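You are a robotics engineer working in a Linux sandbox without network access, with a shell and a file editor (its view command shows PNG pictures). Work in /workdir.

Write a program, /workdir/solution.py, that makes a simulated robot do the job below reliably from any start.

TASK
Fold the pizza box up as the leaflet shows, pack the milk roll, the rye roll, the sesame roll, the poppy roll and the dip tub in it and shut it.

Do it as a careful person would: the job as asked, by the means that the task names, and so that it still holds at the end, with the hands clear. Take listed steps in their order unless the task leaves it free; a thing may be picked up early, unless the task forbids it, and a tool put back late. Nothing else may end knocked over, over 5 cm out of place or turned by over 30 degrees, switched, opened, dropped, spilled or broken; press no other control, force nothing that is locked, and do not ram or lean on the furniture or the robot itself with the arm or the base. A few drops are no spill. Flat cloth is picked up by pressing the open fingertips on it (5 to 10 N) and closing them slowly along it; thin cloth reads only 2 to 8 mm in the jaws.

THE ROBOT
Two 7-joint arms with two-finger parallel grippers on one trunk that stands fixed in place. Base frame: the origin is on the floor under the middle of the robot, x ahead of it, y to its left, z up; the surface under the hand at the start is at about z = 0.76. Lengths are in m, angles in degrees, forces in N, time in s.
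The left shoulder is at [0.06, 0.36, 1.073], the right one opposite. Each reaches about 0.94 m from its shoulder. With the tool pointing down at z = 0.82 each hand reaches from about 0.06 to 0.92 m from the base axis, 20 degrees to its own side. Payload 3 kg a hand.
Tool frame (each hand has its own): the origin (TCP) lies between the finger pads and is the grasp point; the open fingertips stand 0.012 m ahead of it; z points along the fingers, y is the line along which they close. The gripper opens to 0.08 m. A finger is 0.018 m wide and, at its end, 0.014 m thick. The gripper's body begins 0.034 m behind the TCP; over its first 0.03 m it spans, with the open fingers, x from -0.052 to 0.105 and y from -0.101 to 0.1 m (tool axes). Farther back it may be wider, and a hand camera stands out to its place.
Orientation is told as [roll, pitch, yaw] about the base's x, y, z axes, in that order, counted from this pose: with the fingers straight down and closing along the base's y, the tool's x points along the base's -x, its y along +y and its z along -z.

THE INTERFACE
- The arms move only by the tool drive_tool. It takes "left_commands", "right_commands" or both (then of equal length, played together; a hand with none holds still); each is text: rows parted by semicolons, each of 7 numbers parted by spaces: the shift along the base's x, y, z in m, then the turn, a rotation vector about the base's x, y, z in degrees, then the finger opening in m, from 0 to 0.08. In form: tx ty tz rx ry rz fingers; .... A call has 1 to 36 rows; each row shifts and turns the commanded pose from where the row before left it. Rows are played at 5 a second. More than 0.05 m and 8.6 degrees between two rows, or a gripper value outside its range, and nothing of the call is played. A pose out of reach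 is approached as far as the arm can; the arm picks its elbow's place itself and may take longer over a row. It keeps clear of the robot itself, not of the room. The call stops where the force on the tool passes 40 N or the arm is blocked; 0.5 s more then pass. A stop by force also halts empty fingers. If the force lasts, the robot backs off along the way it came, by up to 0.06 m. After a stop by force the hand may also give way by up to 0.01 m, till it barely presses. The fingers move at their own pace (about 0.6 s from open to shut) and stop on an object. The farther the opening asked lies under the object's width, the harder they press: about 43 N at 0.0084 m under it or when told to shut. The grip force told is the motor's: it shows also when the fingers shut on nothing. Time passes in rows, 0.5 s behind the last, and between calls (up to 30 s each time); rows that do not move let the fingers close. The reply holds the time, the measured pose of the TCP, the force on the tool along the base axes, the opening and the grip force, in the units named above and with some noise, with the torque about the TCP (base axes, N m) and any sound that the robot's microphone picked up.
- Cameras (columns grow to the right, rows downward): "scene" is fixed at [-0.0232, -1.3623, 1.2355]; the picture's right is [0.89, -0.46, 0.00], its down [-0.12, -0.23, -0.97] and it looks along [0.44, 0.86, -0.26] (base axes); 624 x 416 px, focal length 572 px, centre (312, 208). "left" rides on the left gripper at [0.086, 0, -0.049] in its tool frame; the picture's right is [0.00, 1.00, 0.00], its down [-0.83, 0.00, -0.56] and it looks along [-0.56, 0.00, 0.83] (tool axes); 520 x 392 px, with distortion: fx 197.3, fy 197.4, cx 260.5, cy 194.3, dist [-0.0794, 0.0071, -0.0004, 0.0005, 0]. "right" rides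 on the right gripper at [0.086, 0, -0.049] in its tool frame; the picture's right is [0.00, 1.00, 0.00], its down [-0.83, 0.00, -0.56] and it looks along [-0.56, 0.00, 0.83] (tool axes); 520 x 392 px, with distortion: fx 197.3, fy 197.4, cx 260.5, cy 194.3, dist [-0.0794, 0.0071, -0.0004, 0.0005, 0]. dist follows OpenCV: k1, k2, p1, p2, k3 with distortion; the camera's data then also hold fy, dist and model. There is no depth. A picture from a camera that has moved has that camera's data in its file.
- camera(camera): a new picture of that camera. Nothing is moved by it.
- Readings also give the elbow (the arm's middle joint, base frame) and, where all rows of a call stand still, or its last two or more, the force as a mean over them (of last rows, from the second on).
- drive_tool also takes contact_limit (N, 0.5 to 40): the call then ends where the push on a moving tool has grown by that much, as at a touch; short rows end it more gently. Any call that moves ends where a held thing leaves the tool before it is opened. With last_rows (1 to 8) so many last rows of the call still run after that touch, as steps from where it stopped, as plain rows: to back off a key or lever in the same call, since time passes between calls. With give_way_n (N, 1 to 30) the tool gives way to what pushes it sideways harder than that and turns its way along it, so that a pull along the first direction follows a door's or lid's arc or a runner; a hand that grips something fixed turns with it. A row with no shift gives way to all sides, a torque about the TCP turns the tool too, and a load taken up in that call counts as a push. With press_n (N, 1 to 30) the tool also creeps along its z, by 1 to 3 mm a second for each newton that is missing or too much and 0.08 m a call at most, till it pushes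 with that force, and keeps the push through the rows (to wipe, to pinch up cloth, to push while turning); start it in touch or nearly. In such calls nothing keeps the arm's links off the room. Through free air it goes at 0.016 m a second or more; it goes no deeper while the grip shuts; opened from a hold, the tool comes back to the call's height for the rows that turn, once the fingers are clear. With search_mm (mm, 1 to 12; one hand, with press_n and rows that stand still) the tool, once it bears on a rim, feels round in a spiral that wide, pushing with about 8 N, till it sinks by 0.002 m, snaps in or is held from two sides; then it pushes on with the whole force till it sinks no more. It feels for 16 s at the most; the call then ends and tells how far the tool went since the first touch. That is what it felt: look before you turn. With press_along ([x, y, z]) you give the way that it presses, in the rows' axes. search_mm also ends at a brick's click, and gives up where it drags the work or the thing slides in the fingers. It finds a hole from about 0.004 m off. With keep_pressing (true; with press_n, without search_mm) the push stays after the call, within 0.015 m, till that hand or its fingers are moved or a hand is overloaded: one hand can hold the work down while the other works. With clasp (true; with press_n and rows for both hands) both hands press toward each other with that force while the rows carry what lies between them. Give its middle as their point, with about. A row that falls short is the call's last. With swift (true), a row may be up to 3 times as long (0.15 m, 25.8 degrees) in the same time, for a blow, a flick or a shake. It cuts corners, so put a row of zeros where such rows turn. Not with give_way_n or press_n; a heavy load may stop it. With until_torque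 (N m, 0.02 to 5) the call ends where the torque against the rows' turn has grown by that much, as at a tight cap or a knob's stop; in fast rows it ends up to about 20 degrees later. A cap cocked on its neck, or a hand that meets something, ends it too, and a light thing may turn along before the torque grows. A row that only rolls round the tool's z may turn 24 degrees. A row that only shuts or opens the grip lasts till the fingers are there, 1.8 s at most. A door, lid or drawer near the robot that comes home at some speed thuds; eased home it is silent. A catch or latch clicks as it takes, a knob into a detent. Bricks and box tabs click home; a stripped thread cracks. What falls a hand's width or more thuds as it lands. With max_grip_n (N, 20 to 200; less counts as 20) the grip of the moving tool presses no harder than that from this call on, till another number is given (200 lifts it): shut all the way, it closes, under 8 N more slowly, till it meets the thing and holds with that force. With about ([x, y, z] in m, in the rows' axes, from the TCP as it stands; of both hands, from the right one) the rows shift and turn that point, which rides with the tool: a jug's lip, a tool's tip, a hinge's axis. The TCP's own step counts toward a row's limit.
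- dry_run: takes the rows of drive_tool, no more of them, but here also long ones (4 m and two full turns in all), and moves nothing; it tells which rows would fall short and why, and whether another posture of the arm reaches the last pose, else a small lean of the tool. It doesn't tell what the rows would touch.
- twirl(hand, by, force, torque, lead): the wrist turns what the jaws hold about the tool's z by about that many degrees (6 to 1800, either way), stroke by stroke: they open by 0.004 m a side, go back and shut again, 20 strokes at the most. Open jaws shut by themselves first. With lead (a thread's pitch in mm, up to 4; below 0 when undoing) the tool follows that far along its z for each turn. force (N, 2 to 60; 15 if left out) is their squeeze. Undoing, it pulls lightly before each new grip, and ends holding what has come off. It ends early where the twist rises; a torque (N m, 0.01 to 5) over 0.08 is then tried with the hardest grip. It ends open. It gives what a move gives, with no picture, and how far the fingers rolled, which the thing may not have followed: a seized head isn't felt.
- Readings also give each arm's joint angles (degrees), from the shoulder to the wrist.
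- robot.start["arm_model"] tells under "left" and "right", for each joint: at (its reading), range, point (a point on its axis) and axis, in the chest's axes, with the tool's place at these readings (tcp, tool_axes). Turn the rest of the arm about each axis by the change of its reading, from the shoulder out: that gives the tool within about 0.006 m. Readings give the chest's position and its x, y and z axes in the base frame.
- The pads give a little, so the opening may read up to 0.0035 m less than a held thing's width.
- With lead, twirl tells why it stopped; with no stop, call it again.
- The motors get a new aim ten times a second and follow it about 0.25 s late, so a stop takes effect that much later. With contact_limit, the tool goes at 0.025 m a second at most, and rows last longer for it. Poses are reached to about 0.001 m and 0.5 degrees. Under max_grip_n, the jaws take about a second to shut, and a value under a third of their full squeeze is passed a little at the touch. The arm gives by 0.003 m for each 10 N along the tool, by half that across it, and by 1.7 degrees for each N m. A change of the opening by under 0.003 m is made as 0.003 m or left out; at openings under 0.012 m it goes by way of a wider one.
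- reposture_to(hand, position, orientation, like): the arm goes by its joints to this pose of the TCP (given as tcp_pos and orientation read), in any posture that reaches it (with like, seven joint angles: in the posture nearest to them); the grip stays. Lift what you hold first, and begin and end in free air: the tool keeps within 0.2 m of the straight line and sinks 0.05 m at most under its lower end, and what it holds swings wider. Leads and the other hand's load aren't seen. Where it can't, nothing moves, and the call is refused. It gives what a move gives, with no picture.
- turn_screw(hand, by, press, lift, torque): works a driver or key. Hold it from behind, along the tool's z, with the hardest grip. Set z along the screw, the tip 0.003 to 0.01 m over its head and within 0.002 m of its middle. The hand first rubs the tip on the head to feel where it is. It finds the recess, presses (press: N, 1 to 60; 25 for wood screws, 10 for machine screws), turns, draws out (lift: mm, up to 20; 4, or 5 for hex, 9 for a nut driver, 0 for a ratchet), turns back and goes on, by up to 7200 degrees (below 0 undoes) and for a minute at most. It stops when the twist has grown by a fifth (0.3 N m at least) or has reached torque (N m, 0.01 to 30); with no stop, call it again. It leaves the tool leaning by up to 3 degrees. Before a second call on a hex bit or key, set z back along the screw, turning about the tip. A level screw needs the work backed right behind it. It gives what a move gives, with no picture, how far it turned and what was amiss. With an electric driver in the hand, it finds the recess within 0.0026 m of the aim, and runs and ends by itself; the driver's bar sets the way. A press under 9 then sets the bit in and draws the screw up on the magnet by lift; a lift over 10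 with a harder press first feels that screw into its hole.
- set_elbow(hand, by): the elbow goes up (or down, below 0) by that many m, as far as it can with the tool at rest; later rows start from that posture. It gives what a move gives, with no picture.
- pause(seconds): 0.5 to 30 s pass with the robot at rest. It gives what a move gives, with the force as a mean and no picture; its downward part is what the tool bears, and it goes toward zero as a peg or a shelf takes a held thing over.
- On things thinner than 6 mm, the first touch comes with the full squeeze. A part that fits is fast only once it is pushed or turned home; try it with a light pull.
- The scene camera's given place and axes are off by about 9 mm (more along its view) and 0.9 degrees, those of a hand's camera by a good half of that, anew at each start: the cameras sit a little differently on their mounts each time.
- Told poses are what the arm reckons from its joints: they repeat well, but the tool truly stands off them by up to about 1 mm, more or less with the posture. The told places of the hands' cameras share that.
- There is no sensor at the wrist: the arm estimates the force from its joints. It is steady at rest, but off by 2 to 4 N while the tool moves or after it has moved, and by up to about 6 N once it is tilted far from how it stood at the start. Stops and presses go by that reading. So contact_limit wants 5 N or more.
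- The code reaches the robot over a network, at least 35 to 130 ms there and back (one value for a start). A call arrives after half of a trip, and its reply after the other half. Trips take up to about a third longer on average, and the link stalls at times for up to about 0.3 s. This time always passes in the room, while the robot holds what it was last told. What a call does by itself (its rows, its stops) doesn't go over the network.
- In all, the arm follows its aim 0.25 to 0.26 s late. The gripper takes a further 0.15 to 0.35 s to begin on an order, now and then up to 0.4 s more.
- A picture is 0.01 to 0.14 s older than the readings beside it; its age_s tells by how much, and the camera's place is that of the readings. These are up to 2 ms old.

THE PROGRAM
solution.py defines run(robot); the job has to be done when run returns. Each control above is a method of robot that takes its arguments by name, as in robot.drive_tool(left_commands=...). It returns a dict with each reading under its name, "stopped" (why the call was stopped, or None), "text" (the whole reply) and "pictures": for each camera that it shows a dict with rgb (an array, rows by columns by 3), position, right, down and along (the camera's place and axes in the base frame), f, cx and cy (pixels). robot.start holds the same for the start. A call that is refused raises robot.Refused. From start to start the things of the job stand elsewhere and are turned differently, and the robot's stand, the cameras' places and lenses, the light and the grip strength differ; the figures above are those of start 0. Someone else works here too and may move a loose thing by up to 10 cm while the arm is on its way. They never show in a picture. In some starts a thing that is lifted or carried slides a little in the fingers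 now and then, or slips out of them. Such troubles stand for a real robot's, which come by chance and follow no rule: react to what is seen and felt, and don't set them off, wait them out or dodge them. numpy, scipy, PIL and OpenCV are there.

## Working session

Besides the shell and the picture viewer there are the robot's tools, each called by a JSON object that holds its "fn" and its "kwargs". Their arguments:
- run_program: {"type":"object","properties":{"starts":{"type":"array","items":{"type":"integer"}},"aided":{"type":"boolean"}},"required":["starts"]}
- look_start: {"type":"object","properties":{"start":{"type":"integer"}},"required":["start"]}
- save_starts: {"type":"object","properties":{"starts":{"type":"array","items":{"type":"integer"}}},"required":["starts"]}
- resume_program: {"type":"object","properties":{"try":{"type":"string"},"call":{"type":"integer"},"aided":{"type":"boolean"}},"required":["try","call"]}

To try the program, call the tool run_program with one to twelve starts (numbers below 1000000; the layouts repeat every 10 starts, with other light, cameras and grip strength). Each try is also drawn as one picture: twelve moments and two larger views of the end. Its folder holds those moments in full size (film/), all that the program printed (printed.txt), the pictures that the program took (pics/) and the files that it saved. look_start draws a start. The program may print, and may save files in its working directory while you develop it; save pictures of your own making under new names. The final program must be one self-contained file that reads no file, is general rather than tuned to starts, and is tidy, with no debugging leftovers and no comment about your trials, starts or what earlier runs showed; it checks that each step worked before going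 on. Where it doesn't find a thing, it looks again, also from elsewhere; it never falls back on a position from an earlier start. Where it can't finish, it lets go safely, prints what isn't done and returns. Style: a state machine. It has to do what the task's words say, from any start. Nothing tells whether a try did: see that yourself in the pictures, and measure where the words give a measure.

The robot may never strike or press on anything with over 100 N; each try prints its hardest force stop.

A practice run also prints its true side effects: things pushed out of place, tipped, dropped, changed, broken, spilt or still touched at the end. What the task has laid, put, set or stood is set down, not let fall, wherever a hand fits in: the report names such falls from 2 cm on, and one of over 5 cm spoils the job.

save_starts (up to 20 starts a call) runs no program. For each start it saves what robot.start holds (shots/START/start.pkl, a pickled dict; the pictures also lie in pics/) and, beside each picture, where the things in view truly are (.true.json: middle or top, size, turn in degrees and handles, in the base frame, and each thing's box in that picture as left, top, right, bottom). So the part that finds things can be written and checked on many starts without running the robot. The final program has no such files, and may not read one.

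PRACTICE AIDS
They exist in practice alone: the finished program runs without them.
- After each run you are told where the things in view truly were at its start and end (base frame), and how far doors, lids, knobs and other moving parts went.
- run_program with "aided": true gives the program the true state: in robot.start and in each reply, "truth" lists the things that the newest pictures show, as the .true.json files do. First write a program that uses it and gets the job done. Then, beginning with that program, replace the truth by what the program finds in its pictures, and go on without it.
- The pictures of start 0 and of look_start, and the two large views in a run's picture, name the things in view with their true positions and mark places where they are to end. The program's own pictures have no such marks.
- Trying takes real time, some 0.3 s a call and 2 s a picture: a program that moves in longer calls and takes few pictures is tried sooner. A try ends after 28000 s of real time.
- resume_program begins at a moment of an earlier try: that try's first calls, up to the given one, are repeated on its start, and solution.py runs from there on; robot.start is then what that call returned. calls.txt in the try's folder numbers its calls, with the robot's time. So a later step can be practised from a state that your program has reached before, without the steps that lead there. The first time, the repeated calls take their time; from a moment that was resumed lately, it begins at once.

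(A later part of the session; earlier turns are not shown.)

```bash
cd /workdir; cat fin/e_job.py
```

```text
# ---------------------------------------------------------------- the job

SIDES = [('side', side) for side in (NEAR, FAR)]
WINGS = [('wing', side) for side in (NEAR, FAR)]
GRAVITY_Y, GYRATION = -0.075, 0.17
ON_TABLE = 0.047
ELBOWS_OUT = {LEFT: (-19, 33, 66, 121, -40, 51, -20), RIGHT: (-107, 45, 98, 149, -57, 56, -55)}
UNDER_RIM = (50, 10, -10, 145, -85, 35, -90)


class Job:
    """The state machine: each state does one step, checks it and returns the next state."""

    def __init__(self, robot):
        self.robot, self.arms = robot, Arms(robot)
        self.mounts = {hand: np.zeros(6) for hand in HANDS}
        self.box, self.bends, self.edge, self.goods_y = None, {}, None, None
        self.tries = Counter()

    # ------------------------------------------------------------ looking

    def view(self, hand):
        picture = self.robot.camera(camera=hand)['pictures'][hand]
        return View(hand, picture, robot_spheres(self.arms.reply), self.mounts[hand])

    def view_from(self, hand, pose):
        self.arms.go(hand, pose, pose)
        return self.view(hand)

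    def locate(self, views, creases=(), calibrate=()):
        self.box, self.bends = fit_box(views, self.box, self.bends, creases, calibrate)

    def look(self, *hands, creases=()):
        """These hands rise over the two ends of the tray and measure its place and these creases."""
        arms = self.arms
        posts = {LEFT: self.box.pose((0, 0.17, 0.15), -90, width=0.08), RIGHT: self.box.pose((0, -0.19, 0.15), 90, width=0.08)}
        for hand in hands:
            arms.release(hand)
        arms.move([{hand: arms.above(hand, 0.13) for hand in hands}] + [{hand: posts[hand] for hand in hands}])
        for hand in hands:
            arms.repose(hand, posts[hand], ELBOWS_OUT[hand])
        self.locate([self.view(hand) for hand in hands], creases)

    def expect(self, name, least, most=180):
        if not least <= self.bends.get(name, 0.0) <= most:
            raise Failed(f'{name} stands at {self.bends.get(name, 0.0):.0f} degrees')

    # ------------------------------------------------------------ the flat blank

    def survey(self):
        """Finds the blank and the table's edge, and calibrates the right camera on the blank."""
        arms = self.arms
        overview = self.view_from(LEFT, BASE.pose((0.46, 0.2, 0.34), 0, width=0.08))
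        for y in (-0.22, -0.42, 0.0):
            views = [self.view_from(RIGHT, BASE.pose((0.5, y, 0.3), 0, width=0.08))]
            self.box = fit_box(views, search_box(views, Frame(0.6, y, 0), {}, 0.3, 90), {})[0]
            if agreement(views, self.box, {})[0] > 100:
                break
        else:
            raise Failed('the blank is not seen')
        for yaw, x, y in ((0, 0, -0.22), (0, 0, 0.04), (90, -0.03, -0.15), (180, -0.03, -0.22), (180, -0.03, 0.04)):
            views.append(self.view_from(RIGHT, self.box.pose((x, y, 0.18), yaw - self.box.angle, width=0.08)))
            if yaw == 90:
                arms.repose(RIGHT, arms.aim[RIGHT], ELBOWS_OUT[RIGHT])
        self.locate(views, calibrate=[RIGHT])
        self.edge = find_table_edge(views, self.box)
        goods = find_goods(overview, (self.edge, self.box.y + 0.1), (self.edge + 0.33, self.box.y + 0.55))
        if len(goods) < 4:
            raise Failed('the rolls and the tub are not seen')
        self.goods_y = min(y for _, y in goods.values())
        return self.place_blank

    def place_blank(self):
        """Pushes the blank by its far edge, first square and then part way over the table's edge."""
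        arms, box = self.arms, self.box
        way = box.x - self.edge - ON_TABLE
        if way < 0.004 and abs(box.angle) < 2.5:
            return self.start_far_side
        if abs(box.angle) > 2 + 30 * way:
            (x, y), yaw, width = ((0.143, 0.115) if box.angle < 0 else (0.133, -0.265)), 160, 0.0
            pivot = (0, GRAVITY_Y - GYRATION ** 2 / (y - GRAVITY_Y), 0)
            places = [box.turned(angle, pivot) for angle in np.linspace(0, -box.angle, 8)]
        else:
            (x, y), yaw, width = (HALF_X + WALL, GRAVITY_Y), 180, 0.08
            places = [box, Frame(box.x - way, box.y - way * sin(box.angle / 2), 0)]

        def at(place, gap=0.0, height=0.001):
            return place.pose((x + gap, y, height), yaw, lean_x=-22, width=width, on=(-0.009, 0.0 if width else 0.014, 0))

        arms.over(RIGHT, at(box, 0.012, 0.012))
        arms.go(RIGHT, at(box, 0.012), step=0.003)
        arms.go(RIGHT, *[at(place) for place in places], at(places[-1], 0.008), step=0.006)
        self.box = places[-1]
        arms.go(RIGHT, at(self.box, 0.008, 0.05))
        self.locate([self.view_from(RIGHT, self.box.pose((0.05, GRAVITY_Y, 0.18), 180, width=0.08))])
        return self.place_blank

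    def start_far_side(self):
        """Pins the far side and tilts the rest of the blank up, so that the far side stands off the table."""
        arms, name = self.arms, ('side', FAR)
        if not self.mounts[LEFT].any():
            self.look(RIGHT)
            views = [self.view(RIGHT)]
            views += [self.view_from(LEFT, self.box.pose((x, y, 0.18), yaw, width=0.08))
                      for yaw, x, y in ((0, 0.02, 0.1), (-90, 0, 0.1), (-180, 0.03, 0.1))]
            self.locate(views, calibrate=[LEFT])
        box = self.box

        def under(angle, gap=0.0):
            along, down = vec(-cos(angle), 0, sin(angle)), vec(-sin(angle), 0, -cos(angle))
            rim = vec(HALF_X - gap, 0.075, CARD / 2) + (2 * HALF_X + WALL) * along + CARD / 2 * down
            lean = np.interp(angle, (0, 30), (35, 25))
            return box.pose(rim - 0.016 * vec(-sin(lean), 0, cos(lean)), -180, lean_x=-lean, on=(0.009, 0, 0))

        arms.over(LEFT, box.pose((-0.18, 0.08, 0.04), -180))
        arms.go(LEFT, under(0, 0.025))
        arms.hold(RIGHT, box.pose((HALF_X + 0.028, -0.035, CARD), 180, lean_x=8))
        arms.go(LEFT, under(0, 0.004), step=0.01)
        arms.go(LEFT, *[under(angle) for angle in (*np.linspace(0, 62, 16), *np.linspace(62, 30, 6))])
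        arms.release(RIGHT)
        arms.go(RIGHT, arms.aim[RIGHT].moved(box.way(0.02, 0, 0.05)))
        arms.go(LEFT, *[under(angle) for angle in np.linspace(30, 0, 12)], under(0, 0.025),
                box.pose((-0.18, 0.08, 0.04), -180))
        self.box, self.bends[name] = Frame(*box.world((0.018, 0, 0))[:2], box.angle), 24
        self.look(*HANDS, creases=[name])
        self.expect(name, 15)
        return self.near_side

    # ------------------------------------------------------------ sides and ears

    def fold_side(self, side):
        """Pushes a side far over, so that it springs back to upright."""
        arms, box, name = self.arms, self.box, ('side', side)
        hand, start = LEFT if side == NEAR else RIGHT, min(self.bends.get(name, 0.0), 80)

        def at(angle):
            panel = fold({name: angle})[name]
            lean = np.interp(angle, (90, 140), (-35, -25)) if side == NEAR else 20
            if side == FAR and angle < 90:
                tips = np.maximum(panel.at(WALL, 0.06) - vec(0, 0, 0.013), (-1, -1, 0.005))
                return against(box, panel, tips, 180, lean, way=(1, 0, 0))
            return against(box, panel, panel.at(np.interp(angle, (90, 140), (0.04, 0.047)), 0.06), side * 180, lean)

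        arms.over(hand, box.pose((side * 0.18, -side * 0.07, 0.06), side * 180))
        arms.go(hand, at(start).moved(box.way(side * 0.02, 0, 0.005)))
        arms.go(hand, at(start).moved(box.way(side * 0.01, 0, 0)), step=0.01)
        arms.go(hand, *[at(angle) for angle in np.linspace(start, 146, 26)])
        arms.press(hand, 29, box.way(-side * sin(20), 0, -cos(20)), limit=0.03)
        arms.go(hand, *[at(angle) for angle in np.linspace(146, 68, 10)])
        self.bends.update({name: 88, ('ear', side, FRONT): -28, ('ear', side, BACK): -28})

    def near_side(self):
        self.arms.hold(RIGHT, self.box.pose((0.005, -0.1, CARD), 180))
        self.fold_side(NEAR)
        self.arms.over(LEFT, self.box.pose((-0.1, 0.17, 0.13), -180))
        self.look(*HANDS, creases=SIDES + [('ear', NEAR, FRONT), ('ear', NEAR, BACK)])
        self.expect(('side', NEAR), 80)
        return self.far_side

    def far_side(self):
        self.arms.hold(LEFT, self.box.pose((-0.005, 0.1, CARD), 0))
        self.fold_side(FAR)
        self.look(RIGHT, creases=SIDES + [('ear', FAR, FRONT), ('ear', FAR, BACK)])
        self.expect(('side', FAR), 80)
        return self.back_ears

    def shift_blank(self, x):
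        """Slides the blank by its far side to this x, and as near to the left arm as the goods allow."""
        arms, goal = self.arms, Frame(x, min(-0.15, self.goods_y - 0.27), 0)
        if np.linalg.norm(goal.origin - self.box.origin) < 0.005 and abs(self.box.angle) < 1.5:
            return
        self.look(LEFT)
        grips = [place.pose((HALF_X, -0.03, 0.022), 90) for place in (self.box, goal)]
        arms.over(RIGHT, grips[0].opened(0.03))
        arms.wait(RIGHT, 0.0)
        arms.go(RIGHT, grips[0].raised(0.0005), grips[1].raised(0.0005), grips[1], step=0.015, swing=2)
        arms.wait(RIGHT, 0.03)
        self.box = goal
        self.look(*HANDS, creases=SIDES)

    def fold_ear(self, side, end):
        """Squeezes an ear onto its side like pliers, so that it springs back to square."""
        arms, box, hand = self.arms, self.box, LEFT if end == FRONT else RIGHT
        corner = vec(side * (HALF_X + 0.035 * cos(self.bends['side', side])), end * 0.093, 0.022)

        def at(angle, gap=0.0, slack=0.0):
            reach, half = np.interp(angle, (0, 120), (0.038, 0.045)), angle / 2
            depth = reach * sin(half) - CARD / 2 * cos(half) - 0.009 - gap
            return box.pose(corner - depth * vec(side * cos(half), end * sin(half), 0), -end * (90 + side * (90 - half)),
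                            width=min(0.08, 2 * reach * cos(half) + CARD * sin(half) + slack))

        start = np.clip(self.bends['ear', side, end], -30, 75)
        arms.over(hand, at(start, 0.012, 0.02))
        arms.go(hand, *[at(angle) for angle in np.linspace(start, 160, 26)], at(160), at(160))
        arms.go(hand, *[at(angle, slack=0.008) for angle in np.linspace(160, 80, 8)], *[at(75, 0.005, 0.02)] * 2)
        self.bends['ear', side, end] = 87

    def fold_ears(self, end):
        names = [('ear', side, end) for side in (FAR, NEAR)]
        for name in names:
            if self.bends[name] < 76:
                self.fold_ear(*name[1:])
        self.look(LEFT if end == FRONT else RIGHT, creases=SIDES + names)
        for name in names:
            self.expect(name, 76)

    def back_ears(self):
        self.shift_blank(max(self.box.x, 0.53))
        self.arms.hold(LEFT, self.box.pose((-0.005, 0.1, CARD), 0))
        self.fold_ears(BACK)
        return self.front_ears

    def front_ears(self):
        self.shift_blank(self.edge + ON_TABLE)
        self.arms.hold(RIGHT, self.box.pose((0, -0.16, CARD), 90))
        self.fold_ears(FRONT)
        return self.square_sides

    def square_sides(self):
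        """Nudges both sides upright, so that the ears lie where the inner wall will close over them."""
        arms, box = self.arms, self.box
        if RIGHT not in arms.holds:
            arms.hold(RIGHT, box.pose((0, -0.16, CARD), 90))
        for side in (NEAR, FAR):
            outside, inside, clear = (box.pose((side * (HALF_X + CARD / 2 + 0.009 + gap), 0.06, 0.04), -180)
                                      for gap in (0.016, -0.003, 0.006))
            arms.over(LEFT, outside)
            arms.go(LEFT, inside, clear, step=0.004)
            self.bends['side', side] = 90
        self.look(*HANDS, creases=SIDES)
        for name in SIDES:
            self.expect(name, 84, 96)
        return self.front_wall

    # ------------------------------------------------------------ the front wall

    def front_wall(self):
        """Lifts the front wall by the overhanging edge of the inner wall."""
        arms, box = self.arms, self.box

        def at(angle, gap=0.0):
            panel = fold({'front wall': angle, 'wall top': 0.06 * angle, 'inner wall': 0.05 * angle})['inner wall']
            return against(box, panel, panel.at(0.02, -0.075), -180, lean_x=-38, gap=gap)

        outside = at(0, 0.005).moved(box.way(-0.025, 0, 0))
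        arms.repose(LEFT, outside.raised(0.16), UNDER_RIM)
        arms.go(LEFT, outside)
        arms.hold(RIGHT, box.pose((0, -0.122, CARD), 180))
        arms.go(LEFT, at(0, 0.003), step=0.01)
        arms.go(LEFT, *[at(angle) for angle in (*np.linspace(0, 90, 20), *np.linspace(90, 28, 10))])
        arms.go(LEFT, at(28).moved(box.way(-0.04, 0, 0)))
        arms.go(LEFT, arms.above(LEFT, 0.19))
        self.bends['front wall'] = 36
        arms.repose(LEFT, box.pose((0, 0.2, 0.18), -90), ELBOWS_OUT[LEFT])
        self.locate([self.view(LEFT)], ['front wall'])
        self.expect('front wall', 20)
        return self.inner_wall

    def inner_wall(self):
        """Raises the front wall, rolls its top over the ears and pinches the inner wall down."""
        arms, box, width, start = self.arms, self.box, 0.04, self.bends['front wall']
        if RIGHT not in arms.holds:
            arms.hold(RIGHT, box.pose((0, -0.122, CARD), 180))

        def inner(wall, curl):
            return fold({'front wall': wall, 'wall top': 0.52 * curl, 'inner wall': 0.48 * curl})['inner wall']

        def behind(wall, curl, gap=0.0):
            panel, lean = inner(wall, curl), np.interp(wall + curl, (60, 120), (22, 0))
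            corner = panel.at(0.0525) - vec(0, 0, np.interp(wall, (30, 90), (0.02, 0.009)))
            tips = corner - BASE.pose(corner, -180, lean_y=lean).axes[:, 1] * (width / 2 + 0.014)
            return against(box, panel, tips, -180, lean_y=lean, gap=gap, width=width, fingers=(1,), way=(0, 1, 0))

        def upon(wall, curl, u, back):
            return box.pose(inner(wall, curl).at(u, 0, -CARD / 2), -180, width=width, on=(0, width / 2 + back, 0))

        def jaws(opening, height, y=None):
            return box.pose((0, y or 0.099 - opening / 2, height), -180, width=opening)

        arms.over(LEFT, behind(start, 0, 0.015), 0.16)
        arms.go(LEFT, *[behind(wall, 0.12 * (wall - start)) for wall in np.linspace(start, 90, 14)])
        arms.go(LEFT, behind(90, 14), behind(90, 22), *[upon(90, curl, 0.044, 0.014) for curl in np.linspace(30, 60, 6)],
                *[upon(wall, curl, 0.044, 0.014) for wall, curl in np.linspace((90, 60), (88, 90), 6)],
                *[upon(88, curl, 0.03, 0) for curl in np.linspace(90, 112, 5)])
        arms.go(LEFT, arms.aim[LEFT].raised(-0.022), *[jaws(0.033, 0.0285)] * 2, jaws(0.033, 0.016), step=0.003)
        arms.go(LEFT, *[jaws(0.026, 0.016)] * 2, *[jaws(0.02, 0.016)] * 2,
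                *[jaws(0, 0.016, y) for y in (0.09, 0.092, 0.093, 0.093)])
        return self.lock_tabs

    def lock_tabs(self):
        """Rocks the pinched wall and presses its top with the palm, till the tabs click into their slots."""
        arms, box = self.arms, self.box

        def rocked(lean, width=0.0):
            return box.pose((0, 0.093, 0.036), -180, lean_y=lean, width=width, on=(0, 0, -0.02))

        arms.clicks = 0
        arms.wait(LEFT, 0.0)
        arms.go(LEFT, rocked(10), rocked(10), swing=3)
        for lean in (5, 2, 0, -3, -6):
            if not arms.clicks:
                arms.go(LEFT, rocked(lean), swing=0.7)
        arms.go(LEFT, *[rocked(0, 0.016)] * 3)
        arms.go(LEFT, rocked(0, 0.016).raised(-0.005), step=0.003)
        arms.press(LEFT, 20, limit=0.01)
        arms.go(LEFT, rocked(0, 0.016))
        if not arms.clicks:
            return self.lock_tabs
        self.bends.update({'front wall': 90, 'wall top': 88, 'inner wall': 92})
        self.look(*HANDS, creases=['front wall'])
        self.expect('front wall', 84, 96)
        return None
```

```bash
cd /workdir; cat dev/steps3.py; echo ------; cat dev/steps4.py; echo ------; cat dev/dry.py dev/dry_stubs.py dev/fake.py; echo -----
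```

```text
LID = -0.1495
def pose_of(p, R, near, w=None):
    z = -R[:, 2]; ax = np.cross((0, 0, 1), z); n = np.linalg.norm(ax)
    lean = rot(ax, np.degrees(np.arctan2(n, z[2]))) if n > 1e-9 else np.eye(3)
    Q = lean.T @ R @ R0; yaw = np.degrees(np.arctan2(Q[1, 0], Q[0, 0]))
    return Pose(p, lean, (yaw - near + 180) % 360 - 180 + near, w)
def pinch(F, panel, u, v, back, camera, near, w, out=0.0):
    """TCP on the panel at (u, v); the hand's back and its camera point along these directions of the panel's plane"""
    back, camera = F.M @ back, F.M @ camera
    return pose_of(F.p(panel.at(u, v)) + out * back, np.stack([camera, np.cross(-back, camera), -back], 1), near, w)
def repose(b, h, pose, like):
    e = Rot.from_matrix(pose.R @ R0).as_euler('xyz', degrees=True)
    b.last = b.r.reposture_to(hand=h, position=[float(x) for x in pose.p], orientation=[float(x) for x in e], like=[float(x) for x in like])
    b.cmd[h] = pose_of(b.last[h + '_tcp_pos'], rpy(*b.last[h + '_orientation']), pose.yaw, b.cmd[h].w)
GY = 0.045
LEAN = 25
def side_pose(F, h, w, dz=0.0): return F.pose((HX, GY, 0.031 + dz), 90, ly=LEAN, w=w) if h == R_ else F.pose((-HX, GY, 0.022 + dz), 90, w=w)
def grip_side(b, F, h, z=0.88):
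    q = lambda w: side_pose(F, h, w)
    b.over(h, q(0.03), z=z); b.go(h, q(0.0), q(0.0), q(0.0)); print('grip', b.last[h + '_gripper_width'])
def let_go(b, h, z=0.88):
    q = b.cmd[h].moved(0, 0.03); b.go(h, q, q, q, b.up(h, z, 0.03))
def carry(b, F, G, h=R_):
    def at(t):
        k = min(1, 1.5 * t) if G.o[0] > F.o[0] else max(0, 1.5 * t - 0.5)
        return side_pose(Frame(*(F.o + k * (G.o - F.o))[:2], F.th + t * (G.th - F.th)), h, 0.0, 0.0005)
    b.go(h, *[at(t) for t in np.linspace(0, 1, 25)], side_pose(G, h, 0.0, -0.0005))
WK, WV, LOW = 0, 0.14, 26
def wing_pose(F, h, back, lid, a, w=0.0, out=0.0):
    s = 1 if h == R_ else -1; name = ('left' if s > 0 else 'right') + ' lid wing'
    P = panels({'back wall': back, 'lid': lid, name: a}); p = P[name]; t = P['lid'].u
    return pinch(F, p, 0.033, WV * np.sign(p.v @ t), cos(WK) * p.u + sin(WK) * t, cos(WK) * t - sin(WK) * p.u, 0, w, out)
def wing_turn(b, F, h, back, lid, top=110):
    q = lambda a, w=0.0, out=0.0: wing_pose(F, h, np.interp(a, (58, top), (back, LOW)), lid, a, w, out)
    b.go(h, *[q(a) for a in np.linspace(0, top, 17)]); look(b, 'wing top', ('scene', h))
    b.go(h, *[q(a) for a in np.linspace(top, 58, 9)], q(58, 0.03), q(58, 0.03), q(58, 0.03), q(58, 0.03, 0.05)); look(b, 'wing rel', ('scene', h))
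FK = 65
def flap_pose(F, back, lid, a, w=0.0, out=0.0):
    p = panels({'back wall': back, 'lid': lid, 'lid flap': a})['lid flap']; t = V(-1, 0, 0)
    return pinch(F, p, 0.036, 0.064 * (p.v @ t), cos(FK) * p.u + sin(FK) * t, sin(FK) * p.u - cos(FK) * t, 0, w, out)
REST = 26
def lid_up(b, F):
    q = lambda back, a, w=0.0, out=0.0: wing_pose(F, L, back, 0, a, w, out)
    b.go(L, b.up(L, 0.98, 0.045)); repose(b, L, q(0, 25, 0.045, 0.04).moved((0, 0, 0.17)), LIKE['raise']); joints(b)
    b.go(L, q(0, 25, 0.045, 0.04).moved((0, 0, -0.008))); b.go(L, q(0, 25, 0.045).moved((0, 0, -0.008)), step=0.01); look(b, 'at wing', ('scene', L))
    b.go(L, *[q(0, 25)] * 4); look(b, 'pinched %.4f' % b.last['left_gripper_width'], ('scene', L))
    b.go(L, *[q(a, 18) for a in np.linspace(0, 92, 20)]); look(b, 'lid up', ALL); joints(b)
    b.go(L, *[q(a, 8) for a in np.linspace(92, REST, 10)], *[q(REST, 8, 0.04)] * 3, q(REST, 8, 0.04, 0.07)); look(b, 'lid rel', ALL)
def flap(b, F, top=100):
    q = lambda a, w=0.0, out=0.0: flap_pose(F, REST, 0, a, w, out)
    b.go(L, q(0, 0.07, 0.09)); joints(b)
    b.go(L, q(0, 0.07), step=0.02); look(b, 'at flap', ('scene', L)); b.go(L, *[q(0)] * 3)
    b.go(L, *[q(a) for a in np.linspace(0, top, 15)]); look(b, 'flap top', ALL); joints(b)
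    b.go(L, *[q(a) for a in np.linspace(top, 50, 8)], *[q(50, 0.03)] * 3, q(50, 0.03, 0.09)); look(b, 'flap rel', ALL)
def wing(b, F, h):
    q = lambda a, w=0.0, out=0.0: wing_pose(F, h, REST, 0, a, w, out)
    if h == R_: repose(b, h, q(0, 0.07, 0.07).moved((0, 0, 0.03)), LIKE['wing'])
    b.go(h, q(0, 0.07, 0.05)); joints(b)
    b.go(h, q(0, 0.07), step=0.02); look(b, 'at wing', ('scene', h)); b.go(h, *[q(0)] * 3)
    wing_turn(b, F, h, REST, 0); joints(b)
LIKE = {'out': [-35, 55, 45, 95, -45, 85, 35], 'raise': [22, 5, 20, 145, 120, 47, -65], 'wing': [-20, 15, -20, 148, 60, 98, -32]}
def lid_steps(b, F, edge, y):
    P1, P2, P3 = Frame(min(edge + 0.24, 0.65), y, -90), Frame(0.67, y, -105), Frame(0.60, y, -90)
    repose(b, R_, side_pose(F, R_, 0.03, 0.1), LIKE['out']); grip_side(b, F, R_); carry(b, F, P1); look(b, 'P1')
    lid_up(b, P1)
    b.move([{R_: side_pose(P2, R_, 0.0), L: flap_pose(P2, REST, 0, 0, 0.07, 0.11)}], step=0.02); flap(b, P2)
    b.move([{R_: side_pose(P3, R_, 0.0), L: wing_pose(P3, L, REST, 0, 0, 0.07, 0.09)}], step=0.02); wing(b, P3, L)
    b.go(L, b.cmd[L].moved((0, 0.05, 0.03)))
    let_go(b, R_, 0.95); b.go(R_, b.cmd[R_].moved((0, -0.15, 0.03)))
    grip_side(b, P3, L, 0.95); wing(b, P3, R_)
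    return P3
------

SPOTS = [(0, -0.004, 0), (-0.03, 0.052, 0), (-0.054, -0.034, 90), (0.03, -0.06, 0), (0.054, 0.026, 90)]
def squeeze_to(b, h, pose, n=2.5):
    for w in np.arange(0.0585, 0.035, -0.0031):
        q = pose.moved(0, w); b.go(h, q, q)
        if b.last[h + '_finger_force'] > n: break
    print('  grip ask %.4f is %.4f f %.1f' % (w, b.last[h + '_gripper_width'], b.last[h + '_finger_force'])); return w
def pack(b, F):
    W = Frame(0, 0, 0)
    for name, (x, y, yaw) in zip(('dip tub', 'poppy roll', 'rye roll', 'sesame roll', 'milk roll'), (SPOTS[i] for i in (0, 4, 3, 1, 2))):
        b.go(L, W.pose((0.56, F.o[1] + 0.3, 0.16), -45, w=0.068)); T = truth(b.r.camera(camera=L))
        c = T[name]['centre']; floor = 0.0 if name == 'dip tub' else 0.008
        q = W.pose((c[0], c[1], floor + 0.011), 0 if name == 'dip tub' else -45, w=0.068)
        b.over(L, q, z=0.85); w = squeeze_to(b, L, q)
        p = F.pose((x, y, 0.0145), yaw - 90, w=w)
        b.go(L, b.up(L, 0.772 + 0.078), p.moved((0, 0, 0.0635)), step=0.025); b.go(L, p, step=0.012); f = b.last['left_finger_force']
        w = max(0.058, w + 0.008); b.go(L, *[p.moved(0, w)] * 3, p.moved((0, 0, 0.06), w))
        t = truth(b.r.camera(camera=L)).get(name); print(name, f, t and np.round(F.inv(t['centre']), 3))
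def wing_hand(F, h, e, p, q, w, c):
    """hand's back at angle e over the flat wing; the point c outside the upper finger's pad lies p outside and q above the wing's hinge"""
    P = panels({'back wall': REST}); g = P[('left' if h == R_ else 'right') + ' lid wing']; t = P['lid'].u
    back, side = cos(e) * g.u + sin(e) * g.n, cos(e) * g.n - sin(e) * g.u
    tip = g.at(p, WV * np.sign(g.v @ t), q) - side * (w / 2 + c)
    return pose_of(F.p(tip + 0.012 * back), F.M @ np.stack([t, np.cross(-back, t), -back], 1), 0, w)
def pliers(b, F, a0=56):
    both = lambda *a: {h: wing_hand(F, h, *a) for h in (L, R_)}; W = 0.036
    edge = lambda a, gap=0.0: both(70, 0.045 * cos(a) + 0.0015 + gap, 0.045 * sin(a) - 0.011, W, 0.014)
    face = lambda a, e: both(e, 0.034 * cos(a) + 0.0015, 0.034 * sin(a), W, 0.014)
    jaws = lambda p, w, low=0.002: both(0, p, w - low, w, 0.0)
    b.move([both(70, 0.06, 0.06, W, 0.014), edge(a0, 0.012)]); joints(b)
    b.move([edge(a) for a in np.linspace(a0, 90, 7)] + [face(96, 70), face(102, 70)]); look(b, 'pushed', ALL)
    b.move([face(102, e) for e in np.linspace(70, 0, 11)]); look(b, 'turned', ALL); joints(b)
    b.move([jaws(-0.011, W, 0.012), jaws(-0.016, W, 0.008), jaws(-0.018, 0.03, 0.005), jaws(-0.021, 0.024), jaws(-0.023, 0.02), jaws(-0.026, 0.016), jaws(-0.028, 0.016)]); look(b, 'half', ALL)
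    b.move([jaws(-0.028, 0.0)] * 3); look(b, 'shut %.4f %.4f' % (b.last['left_gripper_width'], b.last['right_gripper_width']), ALL)
    b.move([jaws(-0.028, 0.016), jaws(-0.028, 0.016), jaws(-0.024, 0.024), jaws(-0.018, 0.03), jaws(-0.01, W, 0.004), jaws(0.0, W, 0.006), jaws(0.02, W, 0.006)]); look(b, 'open', ALL)
    b.move([both(30, 0.06, 0.06, W, 0.0), both(70, 0.08, 0.12, W, 0.0)])
def close(b, F, f0):
    W = 0.05; PTS = finger_points(W)
    def push(back, lid, v, lean, yaw=90, gap=0.0):
        p = panels({'back wall': back, 'lid': lid})['lid']; R = Frame(0, 0, 0).pose((0, 0, 0), yaw, ly=-lean).R
        return against(F, p, p.at(v) - R @ V(0, W / 2 + 0.007, 0), yaw, ly=-lean, gap=gap, w=W, pts=PTS)
    lift = lambda back, gap=0.0: push(back, 0, 0.172, 45, gap=gap)
    def straddle(a):
        y = -0.0985 + W * cos(40)
        return F.pose((0, y, 0.0545 + (0.0015 + (y + 0.0965) * cos(a)) / sin(a)), 0, ly=-40, w=W, on=(0, W / 2, 0))
    stop = lambda y, z, w=0.07: F.pose((0, y, z), -90, ly=35, w=w, on=(-0.009, 0, 0))
    b.move([{L: stop(0.13, 0.14), R_: lift(REST).moved(F.M @ V(0, -0.07, 0.05))}, {L: stop(0.11, 0.048), R_: lift(REST).moved(F.M @ V(0, -0.06, -0.01))}]); joints(b)
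    b.move([{L: stop(0.098, 0.048), R_: lift(REST, 0.008)}], step=0.01); look(b, 'ready', ALL)
    b.go(R_, *[lift(a) for a in np.linspace(REST, 88, 14)])
    b.go(R_, push(88, 0, 0.06, 45), step=0.015); look(b, 'slid', ALL)
    b.go(R_, *[push(90.5, a, 0.058, np.interp(a, (0, 46), (45, 40))) for a in np.linspace(0, 46, 12)]); look(b, 'lid 46', ALL)
    b.go(R_, *[push(90.5, 46, 0.058, 40, yaw) for yaw in np.linspace(90, 0, 13)]); look(b, 'spun', ALL); joints(b)
    b.go(R_, *[straddle(a) for a in np.linspace(50, 65, 6)]); look(b, 'straddled', ALL); joints(b)
    flap_at = lambda a, f, gap=0.0: stop(*panels({'back wall': 90, 'lid': a, 'lid flap': f})['lid flap'].at(0.034, 0, -CARD / 2 - gap)[1:], w=0.0)
    b.go(L, stop(0.14, 0.07), stop(0.15, 0.13, 0.0), flap_at(65, f0, 0.015)); look(b, 'lid 65', ALL)
    b.go(L, *[flap_at(65, f) for f in np.linspace(f0, 80, 6)]); look(b, 'flap 80', ALL)
    b.go(L, *[flap_at(65, f) for f in np.linspace(80, 108, 6)]); look(b, 'flap in', ALL)
    b.move([{L: flap_at(a, 108), R_: straddle(a)} for a in np.linspace(65, 72, 4)]); look(b, 'lid 72', ALL)
    b.move([{L: stop(y, 0.075, 0.0), R_: straddle(a)} for y, a in np.linspace((0.0795, 72), (0.0835, 80), 5)]); look(b, 'lid 80', ALL)
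    top = lambda z: F.pose((0, 0.06, z), -90, ly=10, w=0.0)
    b.go(L, stop(0.1, 0.08, 0.0), stop(0.11, 0.12, 0.0), top(0.115)); look(b, 'left away', ALL)
    b.go(L, top(0.058), step=0.005); b.press(L, 12); look(b, 'pressed', ALL)
    b.release(L, 0.06); look(b, 'released', ALL); b.go(R_, b.cmd[R_].moved(F.M @ V(0, -0.03, 0.04)), b.up(R_, 0.95)); b.r.pause(seconds=10); look(b, 'later', ALL)
------
"""Kinematic dry run of the job on the layouts."""
import sys, glob, io, contextlib; sys.path.insert(0, '/workdir/dev')
import fake, kin, pickle
exec(''.join(open(f).read() for f in sorted(glob.glob('/workdir/fin/*.py'))))
LAY = [(.604,-.255,2,.4,.03),(.627,-.153,-15,.4,.11),(.549,-.22,23,.35,.085),(.608,-.288,9,.4,.062),(.563,-.32,16,.4,-.012),(.717,-.247,4,.5,.09),(.552,-.187,-30,.35,.14),(.586,-.151,9.3,.4,.129),(.614,-.148,5,.4,.132),(.676,-.15,15,.5,.117)]
class Dry(Job):
    def view(self, hand): return None
    def locate(self, views, creases=(), calibrate=()):
        for h in calibrate: self.mounts[h][0] = 1e-9
class F(fake.Fake):
    def reply(s, text=''): return fake.Fake.reply(s, 'click')
exec(open('/workdir/dev/dry_stubs.py').read())
import os
exec(os.environ.get('SET', ''))
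for i in map(int, sys.argv[1]):
    x, y, th, edge, item_y = LAY[i]; s = pickle.load(open(f'/workdir/shots/{i}/start.pkl', 'rb'))
    r = F(edge, {h: s[h + '_joint angles'] for h in HANDS}); r.trace = os.environ.get('TRACE', ''); r.verbose = len(sys.argv) > 2; job = Dry(r); state = job.survey; print('== layout', i)
    while state:
        name = state.__name__; state = state(); o = io.StringIO()
        with contextlib.redirect_stdout(o): r.report(name)
        if len(sys.argv) > 2 or not o.getvalue().strip().endswith('|'): print(o.getvalue().strip())
search_box = lambda *a, **k: Frame(x, y, th)
fit_box = lambda v, f, a, *r, **k: (f, a)
agreement = lambda *a, **k: (999, 999)
find_table_edge = lambda *a: edge
find_goods = lambda *a: {k: vec(edge + 0.1, item_y) for k in GOODS}
"""Kinematic stand-in for the robot: min-norm IK, reports joint margins and clearances."""
import numpy as np, pickle
from scipy.spatial.transform import Rotation as Rot
import kin
R0 = np.diag([-1.0, 1.0, -1.0])
class Fake:
    class Refused(Exception): pass
    def __init__(s, edge, j=None, bias=0.0):
        s.edge = edge; s.j = j or {'left': np.array([9.6, -17.9, 8.9, 125.2, 2.9, 72.4, 17.3]), 'right': np.array([2.0, -7.1, 3.3, 129.8, 0.5, 57.3, 4.9])}
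        s.j = {h: np.array(v, float) for h, v in s.j.items()}
        s.w = {'left': 0.08, 'right': 0.08}; s.t = 0; s.bias = bias; s.cmd = {h: kin.frames(h, s.j[h])[7].copy() for h in s.j}; s.reset(); s.start = s.reply()
    def where(s):
        import sys
        f = sys._getframe(); out = []
        while f:
            if type(f.f_locals.get('self')).__name__ == 'Dry' and f.f_code.co_name not in ('view_from',): out.append('%s+%d' % (f.f_code.co_name, f.f_lineno - f.f_code.co_firstlineno))
            f = f.f_back
        return ' ' + '<'.join(out[:2])
    def reset(s): s.worst = {}
    def note(s, k, v, what=''):
        if k not in s.worst or v < s.worst[k][0]: s.worst[k] = (v, what + s.where())
    def report(s, tag):
        print('%-12s' % tag, *(['L', np.round(s.j['left']).astype(int).tolist(), 'R', np.round(s.j['right']).astype(int).tolist()] if getattr(s, 'verbose', 0) else []), '|', ' '.join('%s=%.0f(%s)' % (k, *v) for k, v in s.worst.items() if v[0] < {'m': 8, 'g': 20, 'e': -1.5, 't': 20}[k[0]])); s.reset()
    def reply(s, text=''):
        r = {'stopped': None, 'text': text, 'time_s': s.t}
        for h in s.j:
            Fs = kin.frames(h, s.j[h]); T = Fs[7]
            r.update({h + '_tcp_pos': T[:3, 3].copy(), h + '_orientation': Rot.from_matrix(T[:3, :3] @ R0).as_euler('xyz', degrees=True), h + '_contact_force': [0, 0, 0], h + '_ft_torque': [0, 0, 0], h + '_gripper_width': max(s.w[h], 0.0027), h + '_finger_force': 0, h + '_joint angles': np.round(s.j[h], 1).tolist(), h + '_elbow': Fs[3][:3, 3]})
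        return r
    def survey(s, hands):
        S = {h: kin.spheres(h, s.j[h], s.w[h]) for h in s.j}
        g = kin.gap(S['left'], S['right']); s.note('gap', g[0] * 1000, g[1] + '/' + g[2])
        for h in hands:
            m = np.minimum(s.j[h] - kin.LO, kin.HI - s.j[h]); m[3] = min(kin.HI[3] - s.j[h][3], s.j[h][3] - 27 + 10); s.note('m' + h[0], m.min(), 'j%d' % (m.argmin() + 1))
            g = kin.selfgap(S[h]); s.note('gself' + h[0], g[0] * 1000, g[2])
            C, r, n = S[h]; keep = np.array([k not in ('base', 'shoulder', 'finger') for k in n]); arm = np.array([k not in ('base', 'shoulder', 'finger', 'hand', 'cam', 'box', 'stalk') for k in n])
            d = np.hypot((s.edge - C[:, 0]).clip(0), (C[:, 2] - 0.76).clip(0)) - r + 0.022 * ~arm; d[~keep] = 9; s.note('table' + h[0], d.min() * 1000, n[d.argmin()])
            d = np.hypot((C[:, 0] - 0.18).clip(0), (C[:, 2] - 0.74).clip(0)) - r; d[~keep] = 9; s.note('tplate' + h[0], d.min() * 1000, n[d.argmin()])
    def drive_tool(s, left_commands=None, right_commands=None, **kw):
        rows = {h: np.array([[float(x) for x in r.split()] for r in c.split(';')]) for h, c in (('left', left_commands), ('right', right_commands)) if c}
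        for i in range(len(next(iter(rows.values())))):
            for h, R in rows.items():
                r = R[i]; assert np.linalg.norm(r[:3]) <= 0.05 and np.linalg.norm(r[3:6]) <= 8.6 and 0 <= r[6] <= 0.08, r
                T = s.cmd[h]; T[:3, 3] += r[:3]; T[:3, :3] = Rot.from_rotvec(r[3:6], degrees=True).as_matrix() @ T[:3, :3]; s.w[h] = r[6]
                s.j[h], a, b = kin.ik(h, T[:3, 3], T[:3, :3], s.j[h], it=25, bias=s.bias); s.note('err' + h[0], -max(a * 1000, b))
            s.t += 0.2; s.survey(rows)
        if getattr(s, 'trace', '') and s.trace in s.where(): print('    ', s.where(), *[(h[0], np.round(s.j[h]).astype(int).tolist()) for h in rows])
        s.t += 0.6; return s.reply()
    def pause(s, seconds): s.t += seconds; return s.reply()
    def reposture_to(s, hand, position, orientation, like=None):
        R = Rot.from_euler('xyz', orientation, degrees=True).as_matrix() @ R0
        s.j[hand], a, b = kin.ik(hand, np.array(position), R, np.clip(like, kin.LO, kin.HI), it=100, bias=0); s.note('err' + hand[0], -max(a * 1000, b))
        s.cmd[hand] = kin.frames(hand, s.j[hand])[7].copy(); s.t += 3; return s.reply()
    def set_elbow(s, hand, by):
        T = s.cmd[hand]; z = lambda j: kin.frames(hand, j)[3][2, 3]; goal = z(s.j[hand]) + by
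        for _ in range(200):
            j = s.j[hand]; n = np.linalg.svd(kin.jac(hand, kin.frames(hand, j)))[2][-1]
            c = min((kin.ik(hand, T[:3, 3], T[:3, :3], j + g * n, it=8, bias=0)[0] for g in (-1, 1)), key=lambda q: abs(z(q) - goal))
            if abs(z(c) - goal) >= abs(z(j) - goal): break
            s.j[hand] = c
        s.t += 2; return s.reply()
-----
```

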